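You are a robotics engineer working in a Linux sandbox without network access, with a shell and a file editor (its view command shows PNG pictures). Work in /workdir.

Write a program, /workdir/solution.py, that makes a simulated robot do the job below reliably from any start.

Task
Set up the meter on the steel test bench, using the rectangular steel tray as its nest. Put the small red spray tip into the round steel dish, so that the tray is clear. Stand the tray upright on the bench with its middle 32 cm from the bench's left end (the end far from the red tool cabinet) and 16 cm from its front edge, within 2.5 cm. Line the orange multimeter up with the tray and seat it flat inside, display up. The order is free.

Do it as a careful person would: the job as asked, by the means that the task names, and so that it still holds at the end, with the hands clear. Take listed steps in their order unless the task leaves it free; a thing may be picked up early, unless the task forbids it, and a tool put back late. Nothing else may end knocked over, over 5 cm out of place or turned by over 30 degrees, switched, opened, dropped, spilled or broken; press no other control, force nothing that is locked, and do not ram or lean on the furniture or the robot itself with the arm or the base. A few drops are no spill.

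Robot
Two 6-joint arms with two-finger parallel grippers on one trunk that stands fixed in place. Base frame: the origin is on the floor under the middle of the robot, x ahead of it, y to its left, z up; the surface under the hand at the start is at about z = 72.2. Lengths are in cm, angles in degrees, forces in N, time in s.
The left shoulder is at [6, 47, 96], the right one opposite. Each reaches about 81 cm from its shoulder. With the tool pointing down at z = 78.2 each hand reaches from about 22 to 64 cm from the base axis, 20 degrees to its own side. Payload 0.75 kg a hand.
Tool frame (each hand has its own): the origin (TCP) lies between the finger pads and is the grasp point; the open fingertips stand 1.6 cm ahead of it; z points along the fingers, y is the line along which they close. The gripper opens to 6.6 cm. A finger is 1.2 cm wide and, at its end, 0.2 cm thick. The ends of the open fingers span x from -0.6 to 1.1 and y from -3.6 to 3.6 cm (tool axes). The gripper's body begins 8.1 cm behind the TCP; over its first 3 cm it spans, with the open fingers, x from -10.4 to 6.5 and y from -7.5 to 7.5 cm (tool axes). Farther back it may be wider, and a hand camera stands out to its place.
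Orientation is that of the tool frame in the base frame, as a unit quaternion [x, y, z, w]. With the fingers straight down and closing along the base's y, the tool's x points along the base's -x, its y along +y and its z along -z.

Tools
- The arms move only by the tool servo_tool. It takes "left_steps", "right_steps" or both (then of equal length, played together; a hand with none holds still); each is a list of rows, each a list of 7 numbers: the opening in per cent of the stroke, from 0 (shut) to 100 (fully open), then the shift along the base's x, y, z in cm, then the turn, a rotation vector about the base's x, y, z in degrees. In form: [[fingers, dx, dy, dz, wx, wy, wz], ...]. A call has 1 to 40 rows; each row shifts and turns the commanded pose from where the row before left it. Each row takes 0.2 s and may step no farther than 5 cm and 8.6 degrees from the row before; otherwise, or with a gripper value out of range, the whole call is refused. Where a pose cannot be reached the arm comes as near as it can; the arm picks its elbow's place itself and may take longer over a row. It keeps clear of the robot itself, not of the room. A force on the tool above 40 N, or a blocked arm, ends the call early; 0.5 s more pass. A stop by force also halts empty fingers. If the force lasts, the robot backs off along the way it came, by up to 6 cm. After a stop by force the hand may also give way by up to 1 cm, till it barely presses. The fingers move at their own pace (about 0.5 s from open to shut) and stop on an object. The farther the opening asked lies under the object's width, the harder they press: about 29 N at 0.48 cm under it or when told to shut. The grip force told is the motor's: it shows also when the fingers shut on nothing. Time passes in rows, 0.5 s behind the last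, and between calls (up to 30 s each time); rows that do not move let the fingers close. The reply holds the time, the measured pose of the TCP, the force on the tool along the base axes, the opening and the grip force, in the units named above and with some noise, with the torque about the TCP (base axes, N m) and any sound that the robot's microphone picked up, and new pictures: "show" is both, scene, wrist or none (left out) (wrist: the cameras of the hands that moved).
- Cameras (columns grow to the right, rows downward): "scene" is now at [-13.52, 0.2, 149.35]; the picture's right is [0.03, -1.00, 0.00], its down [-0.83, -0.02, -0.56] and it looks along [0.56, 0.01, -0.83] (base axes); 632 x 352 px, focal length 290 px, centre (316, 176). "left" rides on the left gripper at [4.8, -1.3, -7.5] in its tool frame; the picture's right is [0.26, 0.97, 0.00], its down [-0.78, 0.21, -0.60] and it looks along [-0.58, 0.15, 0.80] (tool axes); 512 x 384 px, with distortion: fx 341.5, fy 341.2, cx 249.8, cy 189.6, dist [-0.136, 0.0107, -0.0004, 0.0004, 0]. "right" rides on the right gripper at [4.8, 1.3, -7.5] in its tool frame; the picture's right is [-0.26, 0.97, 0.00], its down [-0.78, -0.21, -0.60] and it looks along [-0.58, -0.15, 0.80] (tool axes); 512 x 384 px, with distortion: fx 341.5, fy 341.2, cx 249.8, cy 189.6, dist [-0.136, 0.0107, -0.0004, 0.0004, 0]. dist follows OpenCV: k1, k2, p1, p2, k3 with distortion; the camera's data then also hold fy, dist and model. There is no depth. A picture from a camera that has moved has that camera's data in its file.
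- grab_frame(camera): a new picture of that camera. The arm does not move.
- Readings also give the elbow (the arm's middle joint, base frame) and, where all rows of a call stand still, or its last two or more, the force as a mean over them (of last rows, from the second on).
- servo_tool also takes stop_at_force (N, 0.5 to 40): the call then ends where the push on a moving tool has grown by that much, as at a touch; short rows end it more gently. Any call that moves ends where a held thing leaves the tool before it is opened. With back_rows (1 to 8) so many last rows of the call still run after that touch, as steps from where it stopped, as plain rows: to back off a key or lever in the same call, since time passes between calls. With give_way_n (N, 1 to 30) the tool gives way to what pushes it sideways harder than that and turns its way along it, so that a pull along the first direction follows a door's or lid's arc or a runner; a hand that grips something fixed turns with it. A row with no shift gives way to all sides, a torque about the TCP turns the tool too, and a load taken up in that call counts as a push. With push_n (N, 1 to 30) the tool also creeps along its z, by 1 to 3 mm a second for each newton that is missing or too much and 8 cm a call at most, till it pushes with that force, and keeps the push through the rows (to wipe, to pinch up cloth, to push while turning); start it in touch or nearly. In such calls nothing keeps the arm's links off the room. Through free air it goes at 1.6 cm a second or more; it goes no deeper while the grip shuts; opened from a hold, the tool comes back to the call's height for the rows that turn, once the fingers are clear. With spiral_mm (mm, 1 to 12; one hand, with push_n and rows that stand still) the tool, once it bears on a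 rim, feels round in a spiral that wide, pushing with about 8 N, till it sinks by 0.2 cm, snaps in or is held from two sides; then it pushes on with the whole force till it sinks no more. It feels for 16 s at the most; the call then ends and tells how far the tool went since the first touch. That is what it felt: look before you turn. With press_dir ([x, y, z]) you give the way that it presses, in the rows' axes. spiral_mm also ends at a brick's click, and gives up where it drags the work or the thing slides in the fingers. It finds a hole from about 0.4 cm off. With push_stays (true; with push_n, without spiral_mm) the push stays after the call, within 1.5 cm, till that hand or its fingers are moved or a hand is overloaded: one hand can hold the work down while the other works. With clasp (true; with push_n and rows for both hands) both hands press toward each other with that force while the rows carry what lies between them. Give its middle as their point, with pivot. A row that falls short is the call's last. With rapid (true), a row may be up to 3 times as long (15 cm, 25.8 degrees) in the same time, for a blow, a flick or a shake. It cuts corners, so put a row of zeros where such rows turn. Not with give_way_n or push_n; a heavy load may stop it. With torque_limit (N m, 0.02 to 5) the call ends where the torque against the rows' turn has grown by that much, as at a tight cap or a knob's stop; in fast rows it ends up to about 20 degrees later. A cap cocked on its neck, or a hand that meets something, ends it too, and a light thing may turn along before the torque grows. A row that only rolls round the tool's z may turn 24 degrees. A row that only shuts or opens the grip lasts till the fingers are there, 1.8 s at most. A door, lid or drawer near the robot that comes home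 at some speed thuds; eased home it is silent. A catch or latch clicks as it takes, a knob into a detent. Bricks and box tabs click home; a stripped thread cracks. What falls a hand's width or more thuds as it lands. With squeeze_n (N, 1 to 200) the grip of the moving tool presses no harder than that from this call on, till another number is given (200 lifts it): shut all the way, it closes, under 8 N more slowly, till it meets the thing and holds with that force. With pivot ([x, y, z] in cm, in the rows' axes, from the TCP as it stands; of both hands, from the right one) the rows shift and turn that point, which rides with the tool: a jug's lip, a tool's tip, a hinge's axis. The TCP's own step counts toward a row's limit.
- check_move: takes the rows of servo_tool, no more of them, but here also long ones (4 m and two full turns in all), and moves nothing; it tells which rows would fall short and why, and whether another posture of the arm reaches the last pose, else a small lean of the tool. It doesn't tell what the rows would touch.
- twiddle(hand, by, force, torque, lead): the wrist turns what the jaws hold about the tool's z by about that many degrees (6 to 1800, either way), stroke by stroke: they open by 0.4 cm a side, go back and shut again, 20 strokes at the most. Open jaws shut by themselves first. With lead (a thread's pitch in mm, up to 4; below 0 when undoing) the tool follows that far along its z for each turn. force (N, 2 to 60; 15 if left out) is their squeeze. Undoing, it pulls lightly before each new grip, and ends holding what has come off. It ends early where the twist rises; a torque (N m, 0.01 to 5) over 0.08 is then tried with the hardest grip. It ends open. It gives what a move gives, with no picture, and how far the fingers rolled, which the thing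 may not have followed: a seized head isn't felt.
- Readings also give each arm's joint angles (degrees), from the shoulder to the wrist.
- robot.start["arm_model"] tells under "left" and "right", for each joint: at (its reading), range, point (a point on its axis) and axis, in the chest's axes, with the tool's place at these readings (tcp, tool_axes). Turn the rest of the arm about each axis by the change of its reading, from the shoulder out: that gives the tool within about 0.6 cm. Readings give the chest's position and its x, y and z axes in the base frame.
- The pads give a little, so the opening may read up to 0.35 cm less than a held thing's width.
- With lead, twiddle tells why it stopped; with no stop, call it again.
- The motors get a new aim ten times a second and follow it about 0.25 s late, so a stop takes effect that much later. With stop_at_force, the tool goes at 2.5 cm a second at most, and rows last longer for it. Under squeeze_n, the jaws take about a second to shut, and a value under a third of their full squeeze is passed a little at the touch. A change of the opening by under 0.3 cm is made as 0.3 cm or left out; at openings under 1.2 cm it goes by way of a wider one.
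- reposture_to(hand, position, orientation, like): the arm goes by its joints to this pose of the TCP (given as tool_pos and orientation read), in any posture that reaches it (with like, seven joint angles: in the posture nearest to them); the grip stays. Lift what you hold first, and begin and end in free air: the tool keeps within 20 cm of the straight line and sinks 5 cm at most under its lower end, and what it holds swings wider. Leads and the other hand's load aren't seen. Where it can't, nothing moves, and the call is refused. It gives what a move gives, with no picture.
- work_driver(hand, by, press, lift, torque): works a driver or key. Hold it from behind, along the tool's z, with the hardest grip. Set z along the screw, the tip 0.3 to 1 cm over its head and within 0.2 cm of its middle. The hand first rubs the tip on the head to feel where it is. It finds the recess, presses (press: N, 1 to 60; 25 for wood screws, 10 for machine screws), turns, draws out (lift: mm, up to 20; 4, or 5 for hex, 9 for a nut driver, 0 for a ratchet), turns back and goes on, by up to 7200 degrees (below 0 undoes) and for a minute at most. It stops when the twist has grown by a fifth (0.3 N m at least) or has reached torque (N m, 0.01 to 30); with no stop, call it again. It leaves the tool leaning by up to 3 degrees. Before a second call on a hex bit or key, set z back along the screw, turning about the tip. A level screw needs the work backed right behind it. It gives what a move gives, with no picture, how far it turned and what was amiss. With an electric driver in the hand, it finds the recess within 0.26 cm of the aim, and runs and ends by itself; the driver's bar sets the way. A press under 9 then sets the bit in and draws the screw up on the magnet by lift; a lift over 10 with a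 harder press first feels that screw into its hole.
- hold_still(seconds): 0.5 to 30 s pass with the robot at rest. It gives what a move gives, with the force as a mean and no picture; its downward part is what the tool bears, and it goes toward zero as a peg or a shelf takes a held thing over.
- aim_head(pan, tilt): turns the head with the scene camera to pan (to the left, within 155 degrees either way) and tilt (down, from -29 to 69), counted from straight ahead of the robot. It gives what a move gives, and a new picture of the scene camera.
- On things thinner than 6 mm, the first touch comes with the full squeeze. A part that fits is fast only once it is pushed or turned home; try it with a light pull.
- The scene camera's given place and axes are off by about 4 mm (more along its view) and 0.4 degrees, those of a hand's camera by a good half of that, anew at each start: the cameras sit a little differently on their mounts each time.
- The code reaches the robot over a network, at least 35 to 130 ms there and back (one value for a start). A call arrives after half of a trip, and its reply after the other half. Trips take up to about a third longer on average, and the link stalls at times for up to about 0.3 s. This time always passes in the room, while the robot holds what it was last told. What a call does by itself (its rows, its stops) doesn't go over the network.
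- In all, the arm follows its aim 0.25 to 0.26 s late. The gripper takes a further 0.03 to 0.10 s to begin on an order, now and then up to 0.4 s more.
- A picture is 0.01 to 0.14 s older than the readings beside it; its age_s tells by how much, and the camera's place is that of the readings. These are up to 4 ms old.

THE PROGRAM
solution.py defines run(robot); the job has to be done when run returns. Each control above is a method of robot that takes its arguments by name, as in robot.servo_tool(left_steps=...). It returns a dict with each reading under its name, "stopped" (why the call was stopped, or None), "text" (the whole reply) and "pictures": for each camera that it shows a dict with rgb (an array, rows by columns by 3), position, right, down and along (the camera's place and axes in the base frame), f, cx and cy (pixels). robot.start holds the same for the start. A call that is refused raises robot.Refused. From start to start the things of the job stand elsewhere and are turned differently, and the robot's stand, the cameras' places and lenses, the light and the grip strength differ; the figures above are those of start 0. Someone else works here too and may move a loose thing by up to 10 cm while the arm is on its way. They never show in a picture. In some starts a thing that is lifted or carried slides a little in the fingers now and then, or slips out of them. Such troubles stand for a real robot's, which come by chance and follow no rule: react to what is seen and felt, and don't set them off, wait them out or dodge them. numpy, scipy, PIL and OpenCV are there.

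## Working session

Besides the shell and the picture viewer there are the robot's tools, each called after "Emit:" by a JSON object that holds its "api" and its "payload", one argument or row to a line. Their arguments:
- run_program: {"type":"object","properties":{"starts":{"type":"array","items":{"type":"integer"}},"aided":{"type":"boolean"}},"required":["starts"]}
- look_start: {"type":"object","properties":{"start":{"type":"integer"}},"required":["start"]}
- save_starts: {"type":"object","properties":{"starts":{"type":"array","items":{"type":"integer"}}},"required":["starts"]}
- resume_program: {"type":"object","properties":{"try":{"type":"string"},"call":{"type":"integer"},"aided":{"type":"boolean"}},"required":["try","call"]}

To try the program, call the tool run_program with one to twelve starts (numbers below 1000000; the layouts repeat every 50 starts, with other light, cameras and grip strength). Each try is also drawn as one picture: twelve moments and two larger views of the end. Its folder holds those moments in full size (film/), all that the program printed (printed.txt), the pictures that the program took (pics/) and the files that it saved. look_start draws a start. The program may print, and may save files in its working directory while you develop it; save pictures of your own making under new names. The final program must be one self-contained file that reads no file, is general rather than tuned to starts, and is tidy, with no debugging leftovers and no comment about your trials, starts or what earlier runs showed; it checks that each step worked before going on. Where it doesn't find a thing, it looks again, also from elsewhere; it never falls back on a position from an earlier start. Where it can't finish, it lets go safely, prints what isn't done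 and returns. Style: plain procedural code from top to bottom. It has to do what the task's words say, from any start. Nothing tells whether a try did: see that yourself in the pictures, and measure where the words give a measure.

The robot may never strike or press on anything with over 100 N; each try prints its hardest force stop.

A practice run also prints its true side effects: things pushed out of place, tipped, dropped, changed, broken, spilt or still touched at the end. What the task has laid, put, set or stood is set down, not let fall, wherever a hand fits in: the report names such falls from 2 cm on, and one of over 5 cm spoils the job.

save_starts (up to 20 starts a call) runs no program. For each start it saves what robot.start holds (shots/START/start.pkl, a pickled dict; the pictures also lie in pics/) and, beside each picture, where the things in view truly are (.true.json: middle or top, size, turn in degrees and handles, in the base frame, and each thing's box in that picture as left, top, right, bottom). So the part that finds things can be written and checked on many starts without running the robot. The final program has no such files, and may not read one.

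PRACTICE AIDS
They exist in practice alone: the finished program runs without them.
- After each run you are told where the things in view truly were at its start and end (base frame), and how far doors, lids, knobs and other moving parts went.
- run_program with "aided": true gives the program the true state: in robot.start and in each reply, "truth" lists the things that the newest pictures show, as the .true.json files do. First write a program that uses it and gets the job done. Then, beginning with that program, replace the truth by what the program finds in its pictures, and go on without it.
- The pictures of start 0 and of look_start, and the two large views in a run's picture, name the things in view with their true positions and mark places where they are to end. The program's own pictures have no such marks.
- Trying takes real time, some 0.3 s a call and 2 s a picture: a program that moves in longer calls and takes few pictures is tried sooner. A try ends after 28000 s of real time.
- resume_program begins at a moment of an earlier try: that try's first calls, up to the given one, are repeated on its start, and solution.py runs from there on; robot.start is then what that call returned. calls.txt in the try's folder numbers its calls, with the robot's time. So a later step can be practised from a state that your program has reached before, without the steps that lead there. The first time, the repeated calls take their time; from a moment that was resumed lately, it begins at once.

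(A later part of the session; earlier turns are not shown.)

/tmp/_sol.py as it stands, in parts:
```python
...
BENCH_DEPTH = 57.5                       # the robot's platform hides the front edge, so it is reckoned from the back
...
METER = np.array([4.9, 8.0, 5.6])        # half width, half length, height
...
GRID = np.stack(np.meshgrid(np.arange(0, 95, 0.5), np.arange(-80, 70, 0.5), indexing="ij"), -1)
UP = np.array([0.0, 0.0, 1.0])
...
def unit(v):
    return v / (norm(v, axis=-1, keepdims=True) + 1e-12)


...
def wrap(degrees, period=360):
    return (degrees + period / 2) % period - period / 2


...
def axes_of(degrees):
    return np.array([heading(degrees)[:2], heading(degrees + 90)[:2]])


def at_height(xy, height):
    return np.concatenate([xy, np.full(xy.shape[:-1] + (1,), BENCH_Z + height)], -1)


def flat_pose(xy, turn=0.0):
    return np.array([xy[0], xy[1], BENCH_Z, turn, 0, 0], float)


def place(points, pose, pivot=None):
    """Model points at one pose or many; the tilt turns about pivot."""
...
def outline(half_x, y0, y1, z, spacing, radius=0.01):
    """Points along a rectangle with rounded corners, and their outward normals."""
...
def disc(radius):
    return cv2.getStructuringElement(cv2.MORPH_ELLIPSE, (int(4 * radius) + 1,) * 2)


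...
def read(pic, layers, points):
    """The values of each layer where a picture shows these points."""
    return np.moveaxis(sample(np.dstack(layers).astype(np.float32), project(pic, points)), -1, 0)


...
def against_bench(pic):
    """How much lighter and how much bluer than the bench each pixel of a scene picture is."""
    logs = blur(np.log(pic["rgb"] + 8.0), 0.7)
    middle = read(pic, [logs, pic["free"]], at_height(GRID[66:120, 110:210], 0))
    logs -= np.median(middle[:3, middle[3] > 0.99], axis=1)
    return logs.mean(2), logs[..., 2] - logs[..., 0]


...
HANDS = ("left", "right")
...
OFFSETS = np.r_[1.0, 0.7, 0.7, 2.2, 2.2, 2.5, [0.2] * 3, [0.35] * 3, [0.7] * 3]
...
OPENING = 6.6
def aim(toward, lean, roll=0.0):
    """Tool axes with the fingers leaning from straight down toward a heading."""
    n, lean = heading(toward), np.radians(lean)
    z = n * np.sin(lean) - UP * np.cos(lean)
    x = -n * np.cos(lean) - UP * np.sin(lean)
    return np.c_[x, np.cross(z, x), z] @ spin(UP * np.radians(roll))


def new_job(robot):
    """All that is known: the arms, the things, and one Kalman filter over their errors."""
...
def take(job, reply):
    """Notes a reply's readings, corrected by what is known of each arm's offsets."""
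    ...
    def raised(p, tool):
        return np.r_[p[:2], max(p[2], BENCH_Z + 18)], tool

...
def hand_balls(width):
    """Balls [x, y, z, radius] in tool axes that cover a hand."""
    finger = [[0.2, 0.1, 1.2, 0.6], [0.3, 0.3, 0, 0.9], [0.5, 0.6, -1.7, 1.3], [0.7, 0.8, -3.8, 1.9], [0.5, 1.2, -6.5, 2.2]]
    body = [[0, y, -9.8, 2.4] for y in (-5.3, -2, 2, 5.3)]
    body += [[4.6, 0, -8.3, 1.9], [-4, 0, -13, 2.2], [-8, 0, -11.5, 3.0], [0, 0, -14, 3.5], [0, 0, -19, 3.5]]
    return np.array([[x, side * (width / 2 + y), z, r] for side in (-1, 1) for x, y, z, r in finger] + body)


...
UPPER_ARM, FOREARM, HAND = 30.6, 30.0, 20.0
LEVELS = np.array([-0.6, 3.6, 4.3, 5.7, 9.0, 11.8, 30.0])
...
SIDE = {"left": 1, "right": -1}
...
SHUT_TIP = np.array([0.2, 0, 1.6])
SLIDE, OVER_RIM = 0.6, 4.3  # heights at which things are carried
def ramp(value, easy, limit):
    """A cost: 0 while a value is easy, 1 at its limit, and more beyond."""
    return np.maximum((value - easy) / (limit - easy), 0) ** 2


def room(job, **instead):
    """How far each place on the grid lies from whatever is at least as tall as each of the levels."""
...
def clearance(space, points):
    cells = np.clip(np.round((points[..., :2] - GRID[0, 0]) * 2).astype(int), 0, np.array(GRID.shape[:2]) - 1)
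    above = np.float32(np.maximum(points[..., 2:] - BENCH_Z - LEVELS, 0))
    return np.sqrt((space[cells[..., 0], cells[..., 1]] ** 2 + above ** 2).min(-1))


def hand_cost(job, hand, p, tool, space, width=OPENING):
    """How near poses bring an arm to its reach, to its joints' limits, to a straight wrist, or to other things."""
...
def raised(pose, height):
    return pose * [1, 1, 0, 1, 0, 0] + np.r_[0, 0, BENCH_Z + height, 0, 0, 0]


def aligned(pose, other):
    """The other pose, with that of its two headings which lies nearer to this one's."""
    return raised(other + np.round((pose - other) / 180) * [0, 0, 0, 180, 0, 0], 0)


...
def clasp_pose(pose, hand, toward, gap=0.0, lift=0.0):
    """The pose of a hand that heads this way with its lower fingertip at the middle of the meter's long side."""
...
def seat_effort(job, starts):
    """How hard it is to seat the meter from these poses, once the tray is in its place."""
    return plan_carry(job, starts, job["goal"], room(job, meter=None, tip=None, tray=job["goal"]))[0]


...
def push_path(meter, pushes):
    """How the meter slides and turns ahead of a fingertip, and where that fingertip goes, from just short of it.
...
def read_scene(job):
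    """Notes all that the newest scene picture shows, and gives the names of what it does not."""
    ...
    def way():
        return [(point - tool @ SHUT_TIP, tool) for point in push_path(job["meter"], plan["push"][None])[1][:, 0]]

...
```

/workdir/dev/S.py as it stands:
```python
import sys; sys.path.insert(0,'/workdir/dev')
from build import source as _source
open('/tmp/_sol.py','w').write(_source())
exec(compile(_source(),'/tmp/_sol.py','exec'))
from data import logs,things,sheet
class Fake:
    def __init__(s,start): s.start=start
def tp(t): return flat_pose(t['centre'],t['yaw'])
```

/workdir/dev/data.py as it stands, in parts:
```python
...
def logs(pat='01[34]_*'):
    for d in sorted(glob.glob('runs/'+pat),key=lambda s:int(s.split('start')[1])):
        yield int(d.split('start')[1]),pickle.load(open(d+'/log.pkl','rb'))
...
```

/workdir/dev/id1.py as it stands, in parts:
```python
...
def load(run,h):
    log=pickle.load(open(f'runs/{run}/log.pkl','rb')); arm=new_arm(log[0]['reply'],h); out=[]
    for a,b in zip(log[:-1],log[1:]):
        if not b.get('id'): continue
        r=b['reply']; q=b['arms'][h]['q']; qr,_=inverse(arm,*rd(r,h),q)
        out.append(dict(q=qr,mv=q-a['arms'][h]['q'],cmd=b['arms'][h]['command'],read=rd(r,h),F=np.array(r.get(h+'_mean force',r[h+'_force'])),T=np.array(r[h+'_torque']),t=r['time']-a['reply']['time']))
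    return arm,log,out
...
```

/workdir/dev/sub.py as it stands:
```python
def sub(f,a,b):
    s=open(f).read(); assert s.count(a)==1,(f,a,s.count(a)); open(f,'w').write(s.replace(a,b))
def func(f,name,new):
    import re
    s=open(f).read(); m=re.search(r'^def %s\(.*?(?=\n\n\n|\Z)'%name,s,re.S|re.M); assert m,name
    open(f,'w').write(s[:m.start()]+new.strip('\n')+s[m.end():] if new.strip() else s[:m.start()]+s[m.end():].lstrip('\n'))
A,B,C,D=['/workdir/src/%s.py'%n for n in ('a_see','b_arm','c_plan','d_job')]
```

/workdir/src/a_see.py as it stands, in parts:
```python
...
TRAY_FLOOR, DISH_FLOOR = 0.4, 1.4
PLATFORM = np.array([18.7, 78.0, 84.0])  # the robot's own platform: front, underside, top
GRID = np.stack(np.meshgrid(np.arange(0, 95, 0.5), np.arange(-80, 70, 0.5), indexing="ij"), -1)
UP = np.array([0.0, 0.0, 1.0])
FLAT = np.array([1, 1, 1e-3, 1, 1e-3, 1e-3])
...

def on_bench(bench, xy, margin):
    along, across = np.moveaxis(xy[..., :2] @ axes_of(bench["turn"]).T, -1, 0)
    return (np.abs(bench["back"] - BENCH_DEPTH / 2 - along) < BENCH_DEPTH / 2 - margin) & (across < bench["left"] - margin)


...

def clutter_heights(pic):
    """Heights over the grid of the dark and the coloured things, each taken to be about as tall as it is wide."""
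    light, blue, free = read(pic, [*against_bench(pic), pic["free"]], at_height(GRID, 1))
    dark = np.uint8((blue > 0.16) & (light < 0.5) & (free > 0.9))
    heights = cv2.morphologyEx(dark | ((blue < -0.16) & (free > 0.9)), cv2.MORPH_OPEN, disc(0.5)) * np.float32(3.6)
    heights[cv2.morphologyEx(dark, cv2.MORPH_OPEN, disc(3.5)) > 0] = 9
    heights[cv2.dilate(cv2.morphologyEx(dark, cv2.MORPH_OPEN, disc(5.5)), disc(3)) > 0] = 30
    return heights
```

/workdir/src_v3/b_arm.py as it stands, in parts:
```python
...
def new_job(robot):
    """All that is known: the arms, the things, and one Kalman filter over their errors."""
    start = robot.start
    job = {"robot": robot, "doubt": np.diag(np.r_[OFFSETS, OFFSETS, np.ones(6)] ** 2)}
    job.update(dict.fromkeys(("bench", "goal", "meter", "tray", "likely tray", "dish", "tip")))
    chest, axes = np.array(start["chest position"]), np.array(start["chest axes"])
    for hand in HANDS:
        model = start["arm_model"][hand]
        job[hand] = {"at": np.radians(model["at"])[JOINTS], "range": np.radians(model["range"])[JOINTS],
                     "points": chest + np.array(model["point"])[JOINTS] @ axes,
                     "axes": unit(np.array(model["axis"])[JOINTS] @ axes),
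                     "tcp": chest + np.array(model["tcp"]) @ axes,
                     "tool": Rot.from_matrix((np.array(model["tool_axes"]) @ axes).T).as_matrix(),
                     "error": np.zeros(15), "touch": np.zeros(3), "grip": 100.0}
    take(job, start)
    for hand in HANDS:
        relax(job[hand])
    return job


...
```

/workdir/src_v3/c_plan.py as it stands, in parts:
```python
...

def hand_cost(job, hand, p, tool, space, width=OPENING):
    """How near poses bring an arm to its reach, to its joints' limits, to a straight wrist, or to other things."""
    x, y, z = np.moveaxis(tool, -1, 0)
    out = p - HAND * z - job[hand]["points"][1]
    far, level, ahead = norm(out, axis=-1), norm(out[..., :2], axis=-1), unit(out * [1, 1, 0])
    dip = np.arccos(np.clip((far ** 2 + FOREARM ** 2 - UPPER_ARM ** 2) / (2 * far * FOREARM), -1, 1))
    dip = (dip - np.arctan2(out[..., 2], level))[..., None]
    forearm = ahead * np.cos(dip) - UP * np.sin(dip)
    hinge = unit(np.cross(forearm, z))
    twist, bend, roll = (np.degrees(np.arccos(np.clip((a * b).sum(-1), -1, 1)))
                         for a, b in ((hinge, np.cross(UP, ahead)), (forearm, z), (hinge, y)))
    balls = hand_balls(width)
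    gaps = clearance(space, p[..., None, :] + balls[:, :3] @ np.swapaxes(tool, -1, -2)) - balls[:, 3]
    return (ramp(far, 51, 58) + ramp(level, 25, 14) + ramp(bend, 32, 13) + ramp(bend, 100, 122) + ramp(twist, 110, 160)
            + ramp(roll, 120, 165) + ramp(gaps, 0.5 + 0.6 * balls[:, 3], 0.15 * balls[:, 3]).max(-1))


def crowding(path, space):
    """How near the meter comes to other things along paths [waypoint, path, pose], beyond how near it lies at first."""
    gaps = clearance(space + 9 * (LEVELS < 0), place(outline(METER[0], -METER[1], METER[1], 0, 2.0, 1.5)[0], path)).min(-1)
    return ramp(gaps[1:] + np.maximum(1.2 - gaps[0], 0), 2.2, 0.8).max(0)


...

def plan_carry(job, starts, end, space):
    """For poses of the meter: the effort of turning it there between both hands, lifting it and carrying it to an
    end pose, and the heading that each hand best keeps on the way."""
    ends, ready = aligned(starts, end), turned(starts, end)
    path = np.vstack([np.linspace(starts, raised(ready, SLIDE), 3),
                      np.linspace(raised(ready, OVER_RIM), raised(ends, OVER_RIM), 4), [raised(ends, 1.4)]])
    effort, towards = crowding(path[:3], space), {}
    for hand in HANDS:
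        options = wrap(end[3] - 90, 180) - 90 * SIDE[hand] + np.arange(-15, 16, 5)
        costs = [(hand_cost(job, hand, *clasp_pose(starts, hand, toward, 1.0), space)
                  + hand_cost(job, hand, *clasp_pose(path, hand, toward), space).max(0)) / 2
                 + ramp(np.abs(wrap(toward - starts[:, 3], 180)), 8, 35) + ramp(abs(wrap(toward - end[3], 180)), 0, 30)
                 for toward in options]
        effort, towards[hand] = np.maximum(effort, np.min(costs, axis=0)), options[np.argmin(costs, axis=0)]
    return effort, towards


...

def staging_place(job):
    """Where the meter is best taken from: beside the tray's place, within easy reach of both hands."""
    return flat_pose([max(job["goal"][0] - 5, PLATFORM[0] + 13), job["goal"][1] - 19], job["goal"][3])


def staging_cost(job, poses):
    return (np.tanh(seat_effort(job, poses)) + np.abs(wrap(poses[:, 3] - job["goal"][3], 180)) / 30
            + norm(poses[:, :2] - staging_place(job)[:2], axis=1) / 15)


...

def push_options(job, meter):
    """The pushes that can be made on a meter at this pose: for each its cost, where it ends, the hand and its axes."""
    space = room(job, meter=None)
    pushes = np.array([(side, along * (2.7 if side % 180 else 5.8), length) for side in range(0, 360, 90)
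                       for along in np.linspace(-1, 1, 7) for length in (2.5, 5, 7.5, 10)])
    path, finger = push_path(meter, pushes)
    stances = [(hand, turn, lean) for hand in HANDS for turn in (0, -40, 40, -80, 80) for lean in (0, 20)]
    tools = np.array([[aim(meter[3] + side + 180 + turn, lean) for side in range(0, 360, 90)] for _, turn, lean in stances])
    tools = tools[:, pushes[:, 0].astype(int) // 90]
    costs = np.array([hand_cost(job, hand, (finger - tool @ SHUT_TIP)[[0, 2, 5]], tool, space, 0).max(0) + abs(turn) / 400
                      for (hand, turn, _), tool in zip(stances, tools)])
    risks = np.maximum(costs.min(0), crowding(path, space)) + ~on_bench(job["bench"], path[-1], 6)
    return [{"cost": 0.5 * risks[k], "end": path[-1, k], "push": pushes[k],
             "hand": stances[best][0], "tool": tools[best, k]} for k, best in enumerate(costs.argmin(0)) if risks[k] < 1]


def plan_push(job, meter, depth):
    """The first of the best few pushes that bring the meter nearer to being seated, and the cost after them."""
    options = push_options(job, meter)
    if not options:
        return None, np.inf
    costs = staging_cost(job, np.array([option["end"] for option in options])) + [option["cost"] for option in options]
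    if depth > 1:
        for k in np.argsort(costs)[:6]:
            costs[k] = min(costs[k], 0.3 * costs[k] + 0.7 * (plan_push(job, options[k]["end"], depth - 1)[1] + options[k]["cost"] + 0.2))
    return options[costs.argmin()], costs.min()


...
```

```bash
cd /workdir && python3 - <<'EOF'
import sys; sys.path.insert(0,'dev')
from sub import *
sub(A,'''PLATFORM = np.array([18.7, 78.0, 84.0])  # the robot's own platform: front, underside, top
''','''PLATFORM = np.array([18.7, 78.0, 84.0])  # the robot's own platform: front, underside, top
MOTOR = np.array([14.0, 78.0])           # the fixed motor begins this far from the bench's front edge and left end
''')
func(A,'on_bench','''
def from_corner(bench, xy):
    """How far points lie from the bench's front edge and from its left end."""
    along, across = np.moveaxis(xy[..., :2] @ axes_of(bench["turn"]).T, -1, 0)
    return along - bench["back"] + BENCH_DEPTH, bench["left"] - across


def on_bench(bench, xy, margin):
    front, left = from_corner(bench, xy)
    return (front > margin) & (front < BENCH_DEPTH - margin) & (left > margin)
''')
func(A,'clutter_heights','''
def clutter_heights(pic, bench):
    """Heights over the grid of the motor and of the dark and the coloured things, with a margin round them."""
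    light, blue, free = read(pic, [*against_bench(pic), pic["free"]], at_height(GRID, 1))
    dark = np.uint8((blue > 0.16) & (light < 0.5) & (free > 0.9))
    heights = cv2.morphologyEx(dark | ((blue < -0.16) & (free > 0.9)), cv2.MORPH_OPEN, disc(0.5)) * np.float32(3.6)
    heights[cv2.morphologyEx(dark, cv2.MORPH_OPEN, disc(3.5)) > 0] = 9
    front, left = from_corner(bench, GRID)
    return np.maximum(cv2.dilate(heights, disc(1)), 30 * ((front > MOTOR[0]) & (left > MOTOR[1])))
''')
sub(D,'clutter_heights(pic)','clutter_heights(pic, bench)')
sub(C,'def hand_cost(job, hand, p, tool, space, width=OPENING):','def hand_cost(job, hand, p, tool, space, width=OPENING, reach=(51, 58)):')
sub(C,'ramp(far, 51, 58)','ramp(far, *reach)')
func(C,'turned','')
func(C,'plan_carry','''
def plan_carry(job, starts, end, space):
    """For poses of the meter: the effort of lifting it between both hands and carrying it to an end pose, and the
    heading that each hand best keeps on the way. A stretched arm cannot squeeze within its force limit."""
    ends = aligned(starts, end)
    path = np.vstack([np.linspace(raised(starts, OVER_RIM), raised(ends, OVER_RIM), 3), [raised(ends, 1.4)]])
    effort, towards = 0, {}
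    for hand in HANDS:
        options = wrap(end[3] - 90, 180) - 90 * SIDE[hand] + np.arange(-15, 16, 5)
        costs = [hand_cost(job, hand, *clasp_pose(starts, hand, toward, 0.7), space, reach=(38, 46))
                 + hand_cost(job, hand, *clasp_pose(path, hand, toward), space, reach=(40, 52)).max(0)
                 + ramp(np.abs(wrap(toward - starts[:, 3], 180)), 6, 30) + ramp(abs(wrap(toward - end[3], 180)), 0, 30)
                 for toward in options]
        effort, towards[hand] = effort + np.min(costs, axis=0) / 2, options[np.argmin(costs, axis=0)]
    return effort, towards
''')
func(C,'staging_place','''
def staging_place(job):
    """Where the meter is best taken from: beside the tray's place, within easy reach of both hands."""
    goal, space = job["goal"], room(job, meter=None, tip=None, tray=job["goal"])
    poses = np.array([goal - [back, aside, 0, 0, 0, 0] for back in range(-2, 10) for aside in np.arange(15, 21, 0.5)])
    costs = seat_effort(job, poses) + crowding(poses[None], space, 0) + 0.01 * norm(poses - goal, axis=1)
    return poses[costs.argmin()]
''')
func(C,'crowding','''
def crowding(path, space, excused):
    """How near the meter comes to other things along paths [waypoint, path, pose]; so much of that is excused."""
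    gaps = clearance(space + 9 * (LEVELS < 0), place(outline(METER[0], -METER[1], METER[1], 0, 2.0, 1.5)[0], path)).min(-1)
    return ramp(gaps[1:] + np.maximum(1.2 - gaps[0], 0), 2.2, 0.8).max(0)
''')
EOF
python3 - <<'EOF'
import sys; sys.path.insert(0,'/workdir/dev')
from sub import *
func(C,'crowding','''
def meter_room(poses, space):
    """How far the meter lies from other things at these poses."""
    return clearance(space + 9 * (LEVELS < 0), place(outline(METER[0], -METER[1], METER[1], 0, 2.0, 1.5)[0], poses)).min(-1)
''')
sub(C,'crowding(poses[None], space, 0)','ramp(meter_room(poses, space), 3.5, 0.8)')
func(C,'staging_cost','')
func(C,'push_options','''
def push_options(job, meter, space):
    """The pushes that can be made on a meter at this pose: for each its cost, where it ends, the hand and its axes."""
    pushes = np.array([(side, along * (2.7 if side % 180 else 5.8), length) for side in range(0, 360, 90)
                       for along in np.linspace(-1, 1, 7) for length in (1.5, 3, 4.5, 6, 8, 10)])
    path, finger = push_path(meter, pushes)
    stances = [(hand, turn, lean) for hand in HANDS for turn in (0, -40, 40, -80, 80) for lean in (0, 20)]
    tools = np.array([[aim(meter[3] + side + 180 + turn, lean) for side in range(0, 360, 90)] for _, turn, lean in stances])
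    tools = tools[:, pushes[:, 0].astype(int) // 90]
    costs = np.array([hand_cost(job, hand, (finger - tool @ SHUT_TIP)[[0, 5]], tool, space, 0).max(0) + abs(turn) / 400
                      for (hand, turn, _), tool in zip(stances, tools)])
    for hand, point in job["failed"]:
        costs[[stance[0] == hand for stance in stances]] += 0.5 * (norm(finger[0] - point, axis=1) < 2.5)
    gaps = meter_room(path, space)
    crowding = ramp(gaps[1:] + np.maximum(1.2 - gaps[0], 0), 2.2, 0.8).max(0)
    risks = np.maximum(costs.min(0), crowding) + ~on_bench(job["bench"], path[-1], 6)
    return [{"cost": 0.4 + 0.5 * risks[k], "end": path[-1, k], "push": pushes[k], "from": finger[0, k],
             "hand": stances[best][0], "tool": tools[best, k]} for k, best in enumerate(costs.argmin(0)) if risks[k] < 1]
''')
func(C,'plan_push','''
def plan_push(job, target):
    """The first of up to four pushes that bring the meter most cheaply to a target, or None if none does any good."""
    def outlook(plan):
        spent, _, pose = plan
        far = norm(pose[:2] - target[:2]) / 8 + abs(wrap(pose[3] - target[3], 180)) / 45
        return spent + far + 0.8 * np.tanh(2 * far)

    space, plans = room(job, meter=None), [(0, None, job["meter"])]
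    best = plans[0]
    for _ in range(4):
        longer = [(spent + option["cost"], first or option, option["end"])
                  for spent, first, pose in plans for option in push_options(job, pose, space)]
        cells = {}
        for plan in sorted(longer, key=outlook):
            cells.setdefault(tuple(np.round((aligned(target, plan[2]) - target) / [5, 5, 1, 25, 1, 1])), plan)
        plans = [plan for plan in cells.values() if plan[0] + 0.4 < outlook(best)][:7]
        best = min([best, *cells.values()], key=outlook)
    return best[1]
''')
sub(B,'''"doubt": np.diag(np.r_[OFFSETS, OFFSETS, np.ones(6)] ** 2)}''','''"doubt": np.diag(np.r_[OFFSETS, OFFSETS, np.ones(6)] ** 2), "failed": []}''')
EOF
cat > dev/x5.py <<'EOF'
from x1 import *
import io,contextlib,glob,os
def jobs():
    out={}
    for d in glob.glob('runs/018_*'):
        job=pickle.load(open(d+'/job.pkl','rb')); out[int(d.split('start')[1])%50]=job
    for i,log in logs():
        if i in out: continue
        job=new_job(Fake(log[0]['reply'])); take(job,log[2]['reply']); job.pop('robot'); out[i]=job
    for d in sorted(glob.glob('runs/02[03]_*')+glob.glob('runs/03*')+glob.glob('runs/02[5-9]_*')):
        i=int(d.split('start')[1])%50
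        if i in out or not os.path.exists(d+'/log.pkl'): continue
        log=pickle.load(open(d+'/log.pkl','rb')); job=new_job(Fake(log[0]['reply'])); take(job,log[2]['reply']); job.pop('robot'); out[i]=job
    for i,job in out.items():
        job['failed']=[]
        if 'scene' in job['reply'].get('pictures',{}):
            with contextlib.redirect_stdout(io.StringIO()): read_scene(job)
        else: print('no scene',i)
    return dict(sorted(out.items()))
def fm(m): return '(%.1f %.1f %.0f)'%(m[0],m[1],m[3]%180)
if __name__=='__main__':
    J=jobs(); pickle.dump(J,open('/tmp/jobs.pkl','wb')); print(list(J))
    for i,job in J.items():
        s=staging_place(job); d=np.array([[0,0,0],[2,0,0],[-2,0,0],[0,1.5,0],[0,-2,0],[0,0,10],[0,0,-10],[0,0,20]]); P=s+np.c_[d[:,:2],0*d[:,0],d[:,2],0*d[:,:2]]
        e,t=plan_carry(job,P,job['goal'],room(job,meter=None,tip=None,tray=job['goal']))
        print(i,job['goal'][:2].round(),fm(s),e,t['left'][0].round(),t['right'][0].round())
EOF
python3 dev/x5.py
```

```text
[0, 1, 2, 3, 4, 5, 6, 7, 8, 9, 10, 11, 12, 13, 17, 19, 20, 22, 26]
0 [32.  9.] (29.5 -9.2 90) [0.58 0.68 0.5  0.8  0.75 0.57 0.65 0.79] -90.0 90.0
1 [48.  6.] (39.2 -9.5 90) [2.12 2.9  1.55 2.08 2.36 1.86 2.51 1.97] -80.0 80.0
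2 [33. 10.] (29.8 -9.0 90) [0.61 0.71 0.54 0.84 0.78 0.6  0.68 0.79] -90.0 90.0
3 [37. 10.] (29.8 -8.2 90) [0.65 0.73 0.56 0.91 0.78 0.64 0.71 0.87] -90.0 90.0
4 [38.  6.] (29.6 -10.1 89) [1.07 1.25 0.87 1.41 1.19 1.06 1.22 1.04] -91.0 89.0
5 [37.  4.] (29.9 -12.4 91) [1.42 1.57 1.18 1.51 1.58 1.39 1.51 1.47] -94.0 86.0
6 [33.  5.] (29.2 -11.5 90) [1.13 1.25 1.01 1.46 1.2  1.11 1.21 1.38] -95.0 90.0
7 [37. 16.] (30.4 -4.4 90) [0.81 0.85 0.78 0.85 0.85 0.82 0.85 1.1 ] -90.0 90.0
8 [37.  5.] (30.0 -11.5 90) [1.23 1.36 1.11 1.56 1.32 1.25 1.31 1.32] -90.0 90.0
9 [41.  6.] (32.0 -9.0 90) [1.17 1.83 0.61 1.33 1.28 0.88 1.62 0.97] -90.0 85.0
10 [33. 10.] (29.8 -8.8 90) [0.57 0.67 0.51 0.81 0.72 0.56 0.64 0.79] -90.0 90.0
11 [36.  5.] (29.2 -13.8 90) [1.17 1.32 0.98 1.28 1.48 1.16 1.27 1.36] -95.0 90.0
12 [38.  5.] (29.5 -11.4 90) [1.23 1.4  0.87 1.53 1.31 1.17 1.36 1.12] -95.0 90.0
13 [37. 11.] (30.0 -8.4 90) [0.69 0.79 0.6  0.95 0.84 0.65 0.77 0.9 ] -90.0 90.0
17 [33.  6.] (29.8 -10.4 90) [1.09 1.21 0.99 1.37 1.2  1.07 1.17 1.3 ] -90.0 90.0
19 [37.  5.] (29.7 -11.6 90) [1.23 1.35 1.04 1.55 1.31 1.25 1.3  1.32] -90.0 90.0
20 [38.  5.] (29.2 -11.0 91) [1.05 1.33 0.6  1.21 1.14 0.79 1.3  0.97] -89.0 86.0
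22 [35. 14.] (30.2 -5.1 90) [0.6  0.65 0.59 0.87 0.63 0.65 0.69 0.88] -90.0 90.0
26 [36.  5.] (29.5 -13.2 90) [1.12 1.26 0.95 1.24 1.41 1.09 1.21 1.3 ] -95.0 90.0
```

```bash
cd /workdir && cat > dev/z14.py <<'EOF'
from x1 import *
J=pickle.load(open('/tmp/jobs.pkl','rb')); job=J[8]; g=job['goal']; space=room(job,meter=None,tip=None,tray=g); print(g)
def parts(hand,p,tool):
    x, y, z = np.moveaxis(tool, -1, 0)
    out = p - HAND * z - job[hand]["points"][1]
    far, level, ahead = norm(out, axis=-1), norm(out[..., :2], axis=-1), unit(out * [1, 1, 0])
    dip = np.arccos(np.clip((far ** 2 + FOREARM ** 2 - UPPER_ARM ** 2) / (2 * far * FOREARM), -1, 1))
    dip = (dip - np.arctan2(out[..., 2], level))[..., None]
    forearm = ahead * np.cos(dip) - UP * np.sin(dip)
    bend=np.degrees(np.arccos(forearm@z))
    balls = hand_balls(6.6)
    gaps = clearance(space, p[..., None, :] + balls[:, :3] @ np.swapaxes(tool, -1, -2)) - balls[:, 3]
    c=ramp(gaps, 0.5 + 0.6 * balls[:, 3], 0.15 * balls[:, 3]); k=c.argmax()
    return 'far %.1f bend %.0f ball %d gap %.1f cost %.2f total %.2f'%(far,bend,k,gaps[k],c[k],hand_cost(job,hand,p,tool,space,reach=(38,46)))
for x in (29.5,31.5):
  for dy in (14,15,16,17,18,20):
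    pose=flat_pose([x,g[1]-dy],g[3])
    print(x,dy,*[h[0]+' '+parts(h,*clasp_pose(pose,h,-90*SIDE[h],0.7)) for h in HANDS],'room %.1f'%meter_room(pose,space))
for h in HANDS:
    for z in (1.4,4.3): print(h,parts(h,*clasp_pose(raised(g,z),h,-90*SIDE[h])))
print(hand_balls(6.6)[[0,1,2,3,4,10,14]])
EOF
python3 dev/z14.py
```

```text
[37.   5.  72.2 90.   0.   0. ]
29.5 14 l far 42.9 bend 27 ball 6 gap -0.3 cost 2.33 total 2.76 r far 29.8 bend 43 ball 0 gap 3.3 cost 0.00 total 0.00 room 2.5
29.5 15 l far 43.7 bend 27 ball 7 gap -0.2 cost 1.97 total 2.56 r far 29.2 bend 43 ball 0 gap 3.3 cost 0.00 total 0.00 room 3.0
29.5 16 l far 44.5 bend 26 ball 7 gap 0.2 cost 1.07 total 1.85 r far 28.7 bend 44 ball 0 gap 3.3 cost 0.00 total 0.00 room 3.0
29.5 17 l far 45.4 bend 25 ball 8 gap 0.3 cost 0.99 total 1.97 r far 28.2 bend 45 ball 0 gap 3.3 cost 0.00 total 0.00 room 3.0
29.5 18 l far 46.2 bend 24 ball 8 gap 0.5 cost 0.69 total 1.92 r far 27.7 bend 46 ball 0 gap 3.3 cost 0.00 total 0.00 room 3.0
29.5 20 l far 48.0 bend 23 ball 9 gap 1.5 cost 0.05 total 1.82 r far 26.8 bend 47 ball 0 gap 3.3 cost 0.00 total 0.00 room 3.0
31.5 14 l far 44.0 bend 28 ball 6 gap -0.3 cost 2.33 total 2.94 r far 31.4 bend 43 ball 0 gap 3.3 cost 0.00 total 0.00 room 2.5
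31.5 15 l far 44.8 bend 27 ball 7 gap -0.2 cost 1.97 total 2.75 r far 30.9 bend 43 ball 0 gap 3.3 cost 0.00 total 0.00 room 3.5
31.5 16 l far 45.6 bend 27 ball 7 gap 0.2 cost 1.07 total 2.06 r far 30.4 bend 44 ball 0 gap 3.3 cost 0.00 total 0.00 room 4.5
31.5 17 l far 46.5 bend 26 ball 8 gap 0.3 cost 0.99 total 2.20 r far 29.9 bend 45 ball 0 gap 3.3 cost 0.00 total 0.00 room 5.0
31.5 18 l far 47.3 bend 26 ball 8 gap 0.5 cost 0.69 total 2.16 r far 29.4 bend 46 ball 0 gap 3.3 cost 0.00 total 0.00 room 5.0
31.5 20 l far 49.0 bend 25 ball 9 gap 1.5 cost 0.05 total 2.09 r far 28.5 bend 47 ball 0 gap 3.3 cost 0.00 total 0.00 room 5.0
left far 38.4 bend 40 ball 6 gap 0.7 cost 0.10 total 0.11
left far 38.2 bend 40 ball 0 gap 10.2 cost 0.00 total 0.00
right far 44.9 bend 33 ball 1 gap 0.7 cost 0.10 total 0.85
right far 44.8 bend 34 ball 0 gap 3.5 cost 0.00 total 0.72
[[ 0.2 -3.4  1.2  0.6]
 [ 0.3 -3.6  0.   0.9]
 [ 0.5 -3.9 -1.7  1.3]
 [ 0.7 -4.1 -3.8  1.9]
 [ 0.5 -4.5 -6.5  2.2]
 [ 0.  -5.3 -9.8  2.4]
 [ 4.6  0.  -8.3  1.9]]
```

```bash
cd /workdir && python3 - <<'EOF'
import sys; sys.path.insert(0,'/workdir/dev')
from sub import *
sub(C,'clasp_pose(starts, hand, toward, 0.7), space, reach=(38, 46))','clasp_pose(starts, hand, toward, 0.5, 0.6), space, reach=(42, 48))')
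sub(C,'reach=(40, 52)','reach=(44, 56)')
sub(C,'for back in range(-2, 10) for aside in np.arange(15, 21, 0.5)','for back in range(-2, 11) for aside in np.arange(15, 21, 0.5)')
EOF
python3 dev/x5.py; cat > dev/x9.py <<'EOF'
from x1 import *
J=pickle.load(open('/tmp/jobs.pkl','rb'))
for i in map(int,sys.argv[1:]):
    job=J[i]; g=job['goal']; print(i,g[:2],staging_place(job)[:2]); ys=np.arange(-22,-12.9,1.); print('  ',ys+g[1])
    for x in range(27,39,1): print(x,seat_effort(job,np.array([flat_pose([x,g[1]+y],g[3]) for y in ys])))
EOF
python3 dev/x9.py 8 13 1
```

```text
[0, 1, 2, 3, 4, 5, 6, 7, 8, 9, 10, 11, 12, 13, 17, 19, 20, 22, 26]
0 [32.  9.] (30.5 -9.2 90) [0.2  0.26 0.17 0.28 0.36 0.2  0.26 0.44] -90.0 95.0
1 [48.  6.] (38.2 -9.0 90) [0.88 1.42 0.72 0.72 1.21 0.87 1.18 1.03] -85.0 85.0
2 [33. 10.] (29.8 -8.5 90) [0.18 0.21 0.17 0.29 0.29 0.2  0.22 0.45] -90.0 90.0
3 [37. 10.] (29.8 -8.2 90) [0.21 0.24 0.2  0.33 0.31 0.24 0.25 0.51] -90.0 90.0
4 [38.  6.] (29.6 -10.1 89) [0.36 0.46 0.28 0.51 0.42 0.35 0.45 0.54] -91.0 89.0
5 [37.  4.] (29.9 -12.4 91) [0.61 0.75 0.47 0.59 0.84 0.62 0.69 0.85] -94.0 91.0
6 [33.  5.] (30.2 -11.0 90) [0.48 0.56 0.41 0.49 0.59 0.48 0.54 0.66] -90.0 90.0
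7 [37. 16.] (36.4 -2.4 90) [0.44 0.46 0.44 0.57 0.46 0.46 0.48 0.66] -90.0 90.0
8 [37.  5.] (30.0 -11.0 90) [0.48 0.55 0.36 0.49 0.57 0.46 0.53 0.67] -90.0 90.0
9 [41.  6.] (31.0 -9.0 90) [0.28 0.61 0.22 0.24 0.39 0.25 0.43 0.52] -90.0 85.0
10 [33. 10.] (29.8 -8.8 90) [0.19 0.22 0.17 0.29 0.31 0.2  0.22 0.45] -90.0 90.0
11 [36.  5.] (30.2 -10.8 90) [0.46 0.53 0.39 0.48 0.6  0.46 0.51 0.7 ] -90.0 90.0
12 [38.  5.] (29.5 -11.4 90) [0.48 0.58 0.33 0.56 0.6  0.47 0.56 0.6 ] -95.0 90.0
13 [37. 11.] (30.0 -7.9 90) [0.22 0.25 0.22 0.34 0.29 0.26 0.26 0.51] -90.0 90.0
17 [33.  6.] (29.8 -10.4 90) [0.42 0.48 0.37 0.51 0.54 0.43 0.46 0.66] -90.0 90.0
19 [37.  5.] (30.7 -11.1 90) [0.51 0.6  0.43 0.51 0.63 0.51 0.57 0.72] -90.0 90.0
20 [38.  5.] (30.2 -11.0 91) [0.5  0.57 0.28 0.57 0.58 0.43 0.55 0.59] -94.0 91.0
22 [35. 14.] (33.2 -4.6 90) [0.28 0.29 0.28 0.41 0.3  0.31 0.31 0.5 ] -90.0 90.0
26 [36.  5.] (30.5 -10.2 90) [0.42 0.5  0.37 0.46 0.55 0.43 0.48 0.67] -90.0 90.0
8 [37.  5.] [ 30. -11.]
   [-17. -16. -15. -14. -13. -12. -11. -10.  -9.  -8.]
27 [1.05 0.84 0.65 0.49 0.36 0.28 0.28 0.25 0.25 0.32]
28 [1.12 0.9  0.71 0.54 0.42 0.38 0.36 0.36 0.48 0.68]
29 [1.22 0.99 0.79 0.61 0.5  0.49 0.43 0.52 0.71 0.85]
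30 [1.32 1.09 0.88 0.69 0.57 0.54 0.48 0.58 0.72 0.8 ]
31 [1.41 1.17 0.96 0.76 0.63 0.58 0.51 0.6  0.74 0.81]
32 [1.52 1.27 1.04 0.84 0.7  0.64 0.55 0.64 0.76 0.83]
33 [1.66 1.38 1.15 0.93 0.78 0.71 0.61 0.69 0.8  0.86]
34 [1.85 1.52 1.27 1.04 0.88 0.8  0.68 0.75 0.85 0.9 ]
35 [2.01 1.64 1.4  1.17 1.   0.9  0.78 0.83 0.91 0.94]
36 [2.18 1.77 1.51 1.27 1.09 1.   0.86 0.9  0.96 0.98]
37 [2.34 1.91 1.64 1.39 1.2  1.1  0.95 0.98 1.03 1.03]
38 [2.51 2.08 1.79 1.54 1.34 1.22 1.06 1.07 1.12 1.1 ]
13 [37.05 10.59] [30.05 -7.91]
   [-11.41 -10.41  -9.41  -8.41  -7.41  -6.41  -5.41  -4.41  -3.41  -2.41]
27 [0.32 0.27 0.23 0.22 0.22 0.23 0.26 0.26 0.28 0.41]
28 [0.35 0.28 0.24 0.22 0.23 0.27 0.33 0.36 0.52 0.77]
29 [0.39 0.31 0.26 0.23 0.23 0.3  0.36 0.51 0.63 0.93]
30 [0.43 0.33 0.27 0.23 0.25 0.34 0.38 0.56 0.75 0.92]
31 [0.46 0.36 0.29 0.24 0.25 0.34 0.37 0.56 0.75 0.92]
32 [0.56 0.4  0.32 0.26 0.26 0.34 0.37 0.56 0.75 0.92]
33 [0.68 0.46 0.37 0.3  0.28 0.35 0.37 0.56 0.75 0.92]
34 [0.87 0.54 0.43 0.34 0.32 0.37 0.38 0.56 0.75 0.92]
35 [1.03 0.65 0.49 0.38 0.35 0.4  0.41 0.57 0.75 0.92]
36 [1.14 0.72 0.54 0.43 0.39 0.42 0.42 0.58 0.76 0.92]
37 [1.24 0.81 0.62 0.49 0.44 0.46 0.45 0.6  0.77 0.93]
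38 [1.35 0.91 0.71 0.57 0.5  0.52 0.49 0.63 0.79 0.94]
1 [48.25  6.  ] [38.25 -9.  ]
   [-16. -15. -14. -13. -12. -11. -10.  -9.  -8.  -7.]
27 [1.15 0.99 0.85 0.75 0.66 0.6  0.55 0.53 0.53 0.52]
28 [1.2  1.04 0.9  0.78 0.67 0.59 0.54 0.51 0.52 0.58]
29 [1.28 1.1  0.95 0.8  0.68 0.59 0.54 0.5  0.57 0.62]
30 [1.38 1.17 0.99 0.83 0.7  0.62 0.55 0.51 0.57 0.62]
31 [1.46 1.24 1.05 0.88 0.75 0.65 0.57 0.52 0.56 0.59]
32 [1.56 1.33 1.13 0.95 0.81 0.7  0.61 0.54 0.5  0.54]
33 [1.67 1.44 1.22 1.03 0.88 0.76 0.66 0.58 0.52 0.47]
34 [1.8  1.56 1.33 1.13 0.96 0.83 0.72 0.61 0.53 0.49]
35 [1.93 1.68 1.46 1.25 1.06 0.9  0.76 0.65 0.57 0.51]
36 [2.06 1.8  1.56 1.34 1.15 0.98 0.82 0.7  0.61 0.54]
37 [2.2  1.93 1.68 1.46 1.25 1.07 0.9  0.77 0.67 0.59]
38 [2.36 2.08 1.83 1.59 1.37 1.17 1.   0.85 0.74 0.68]
```

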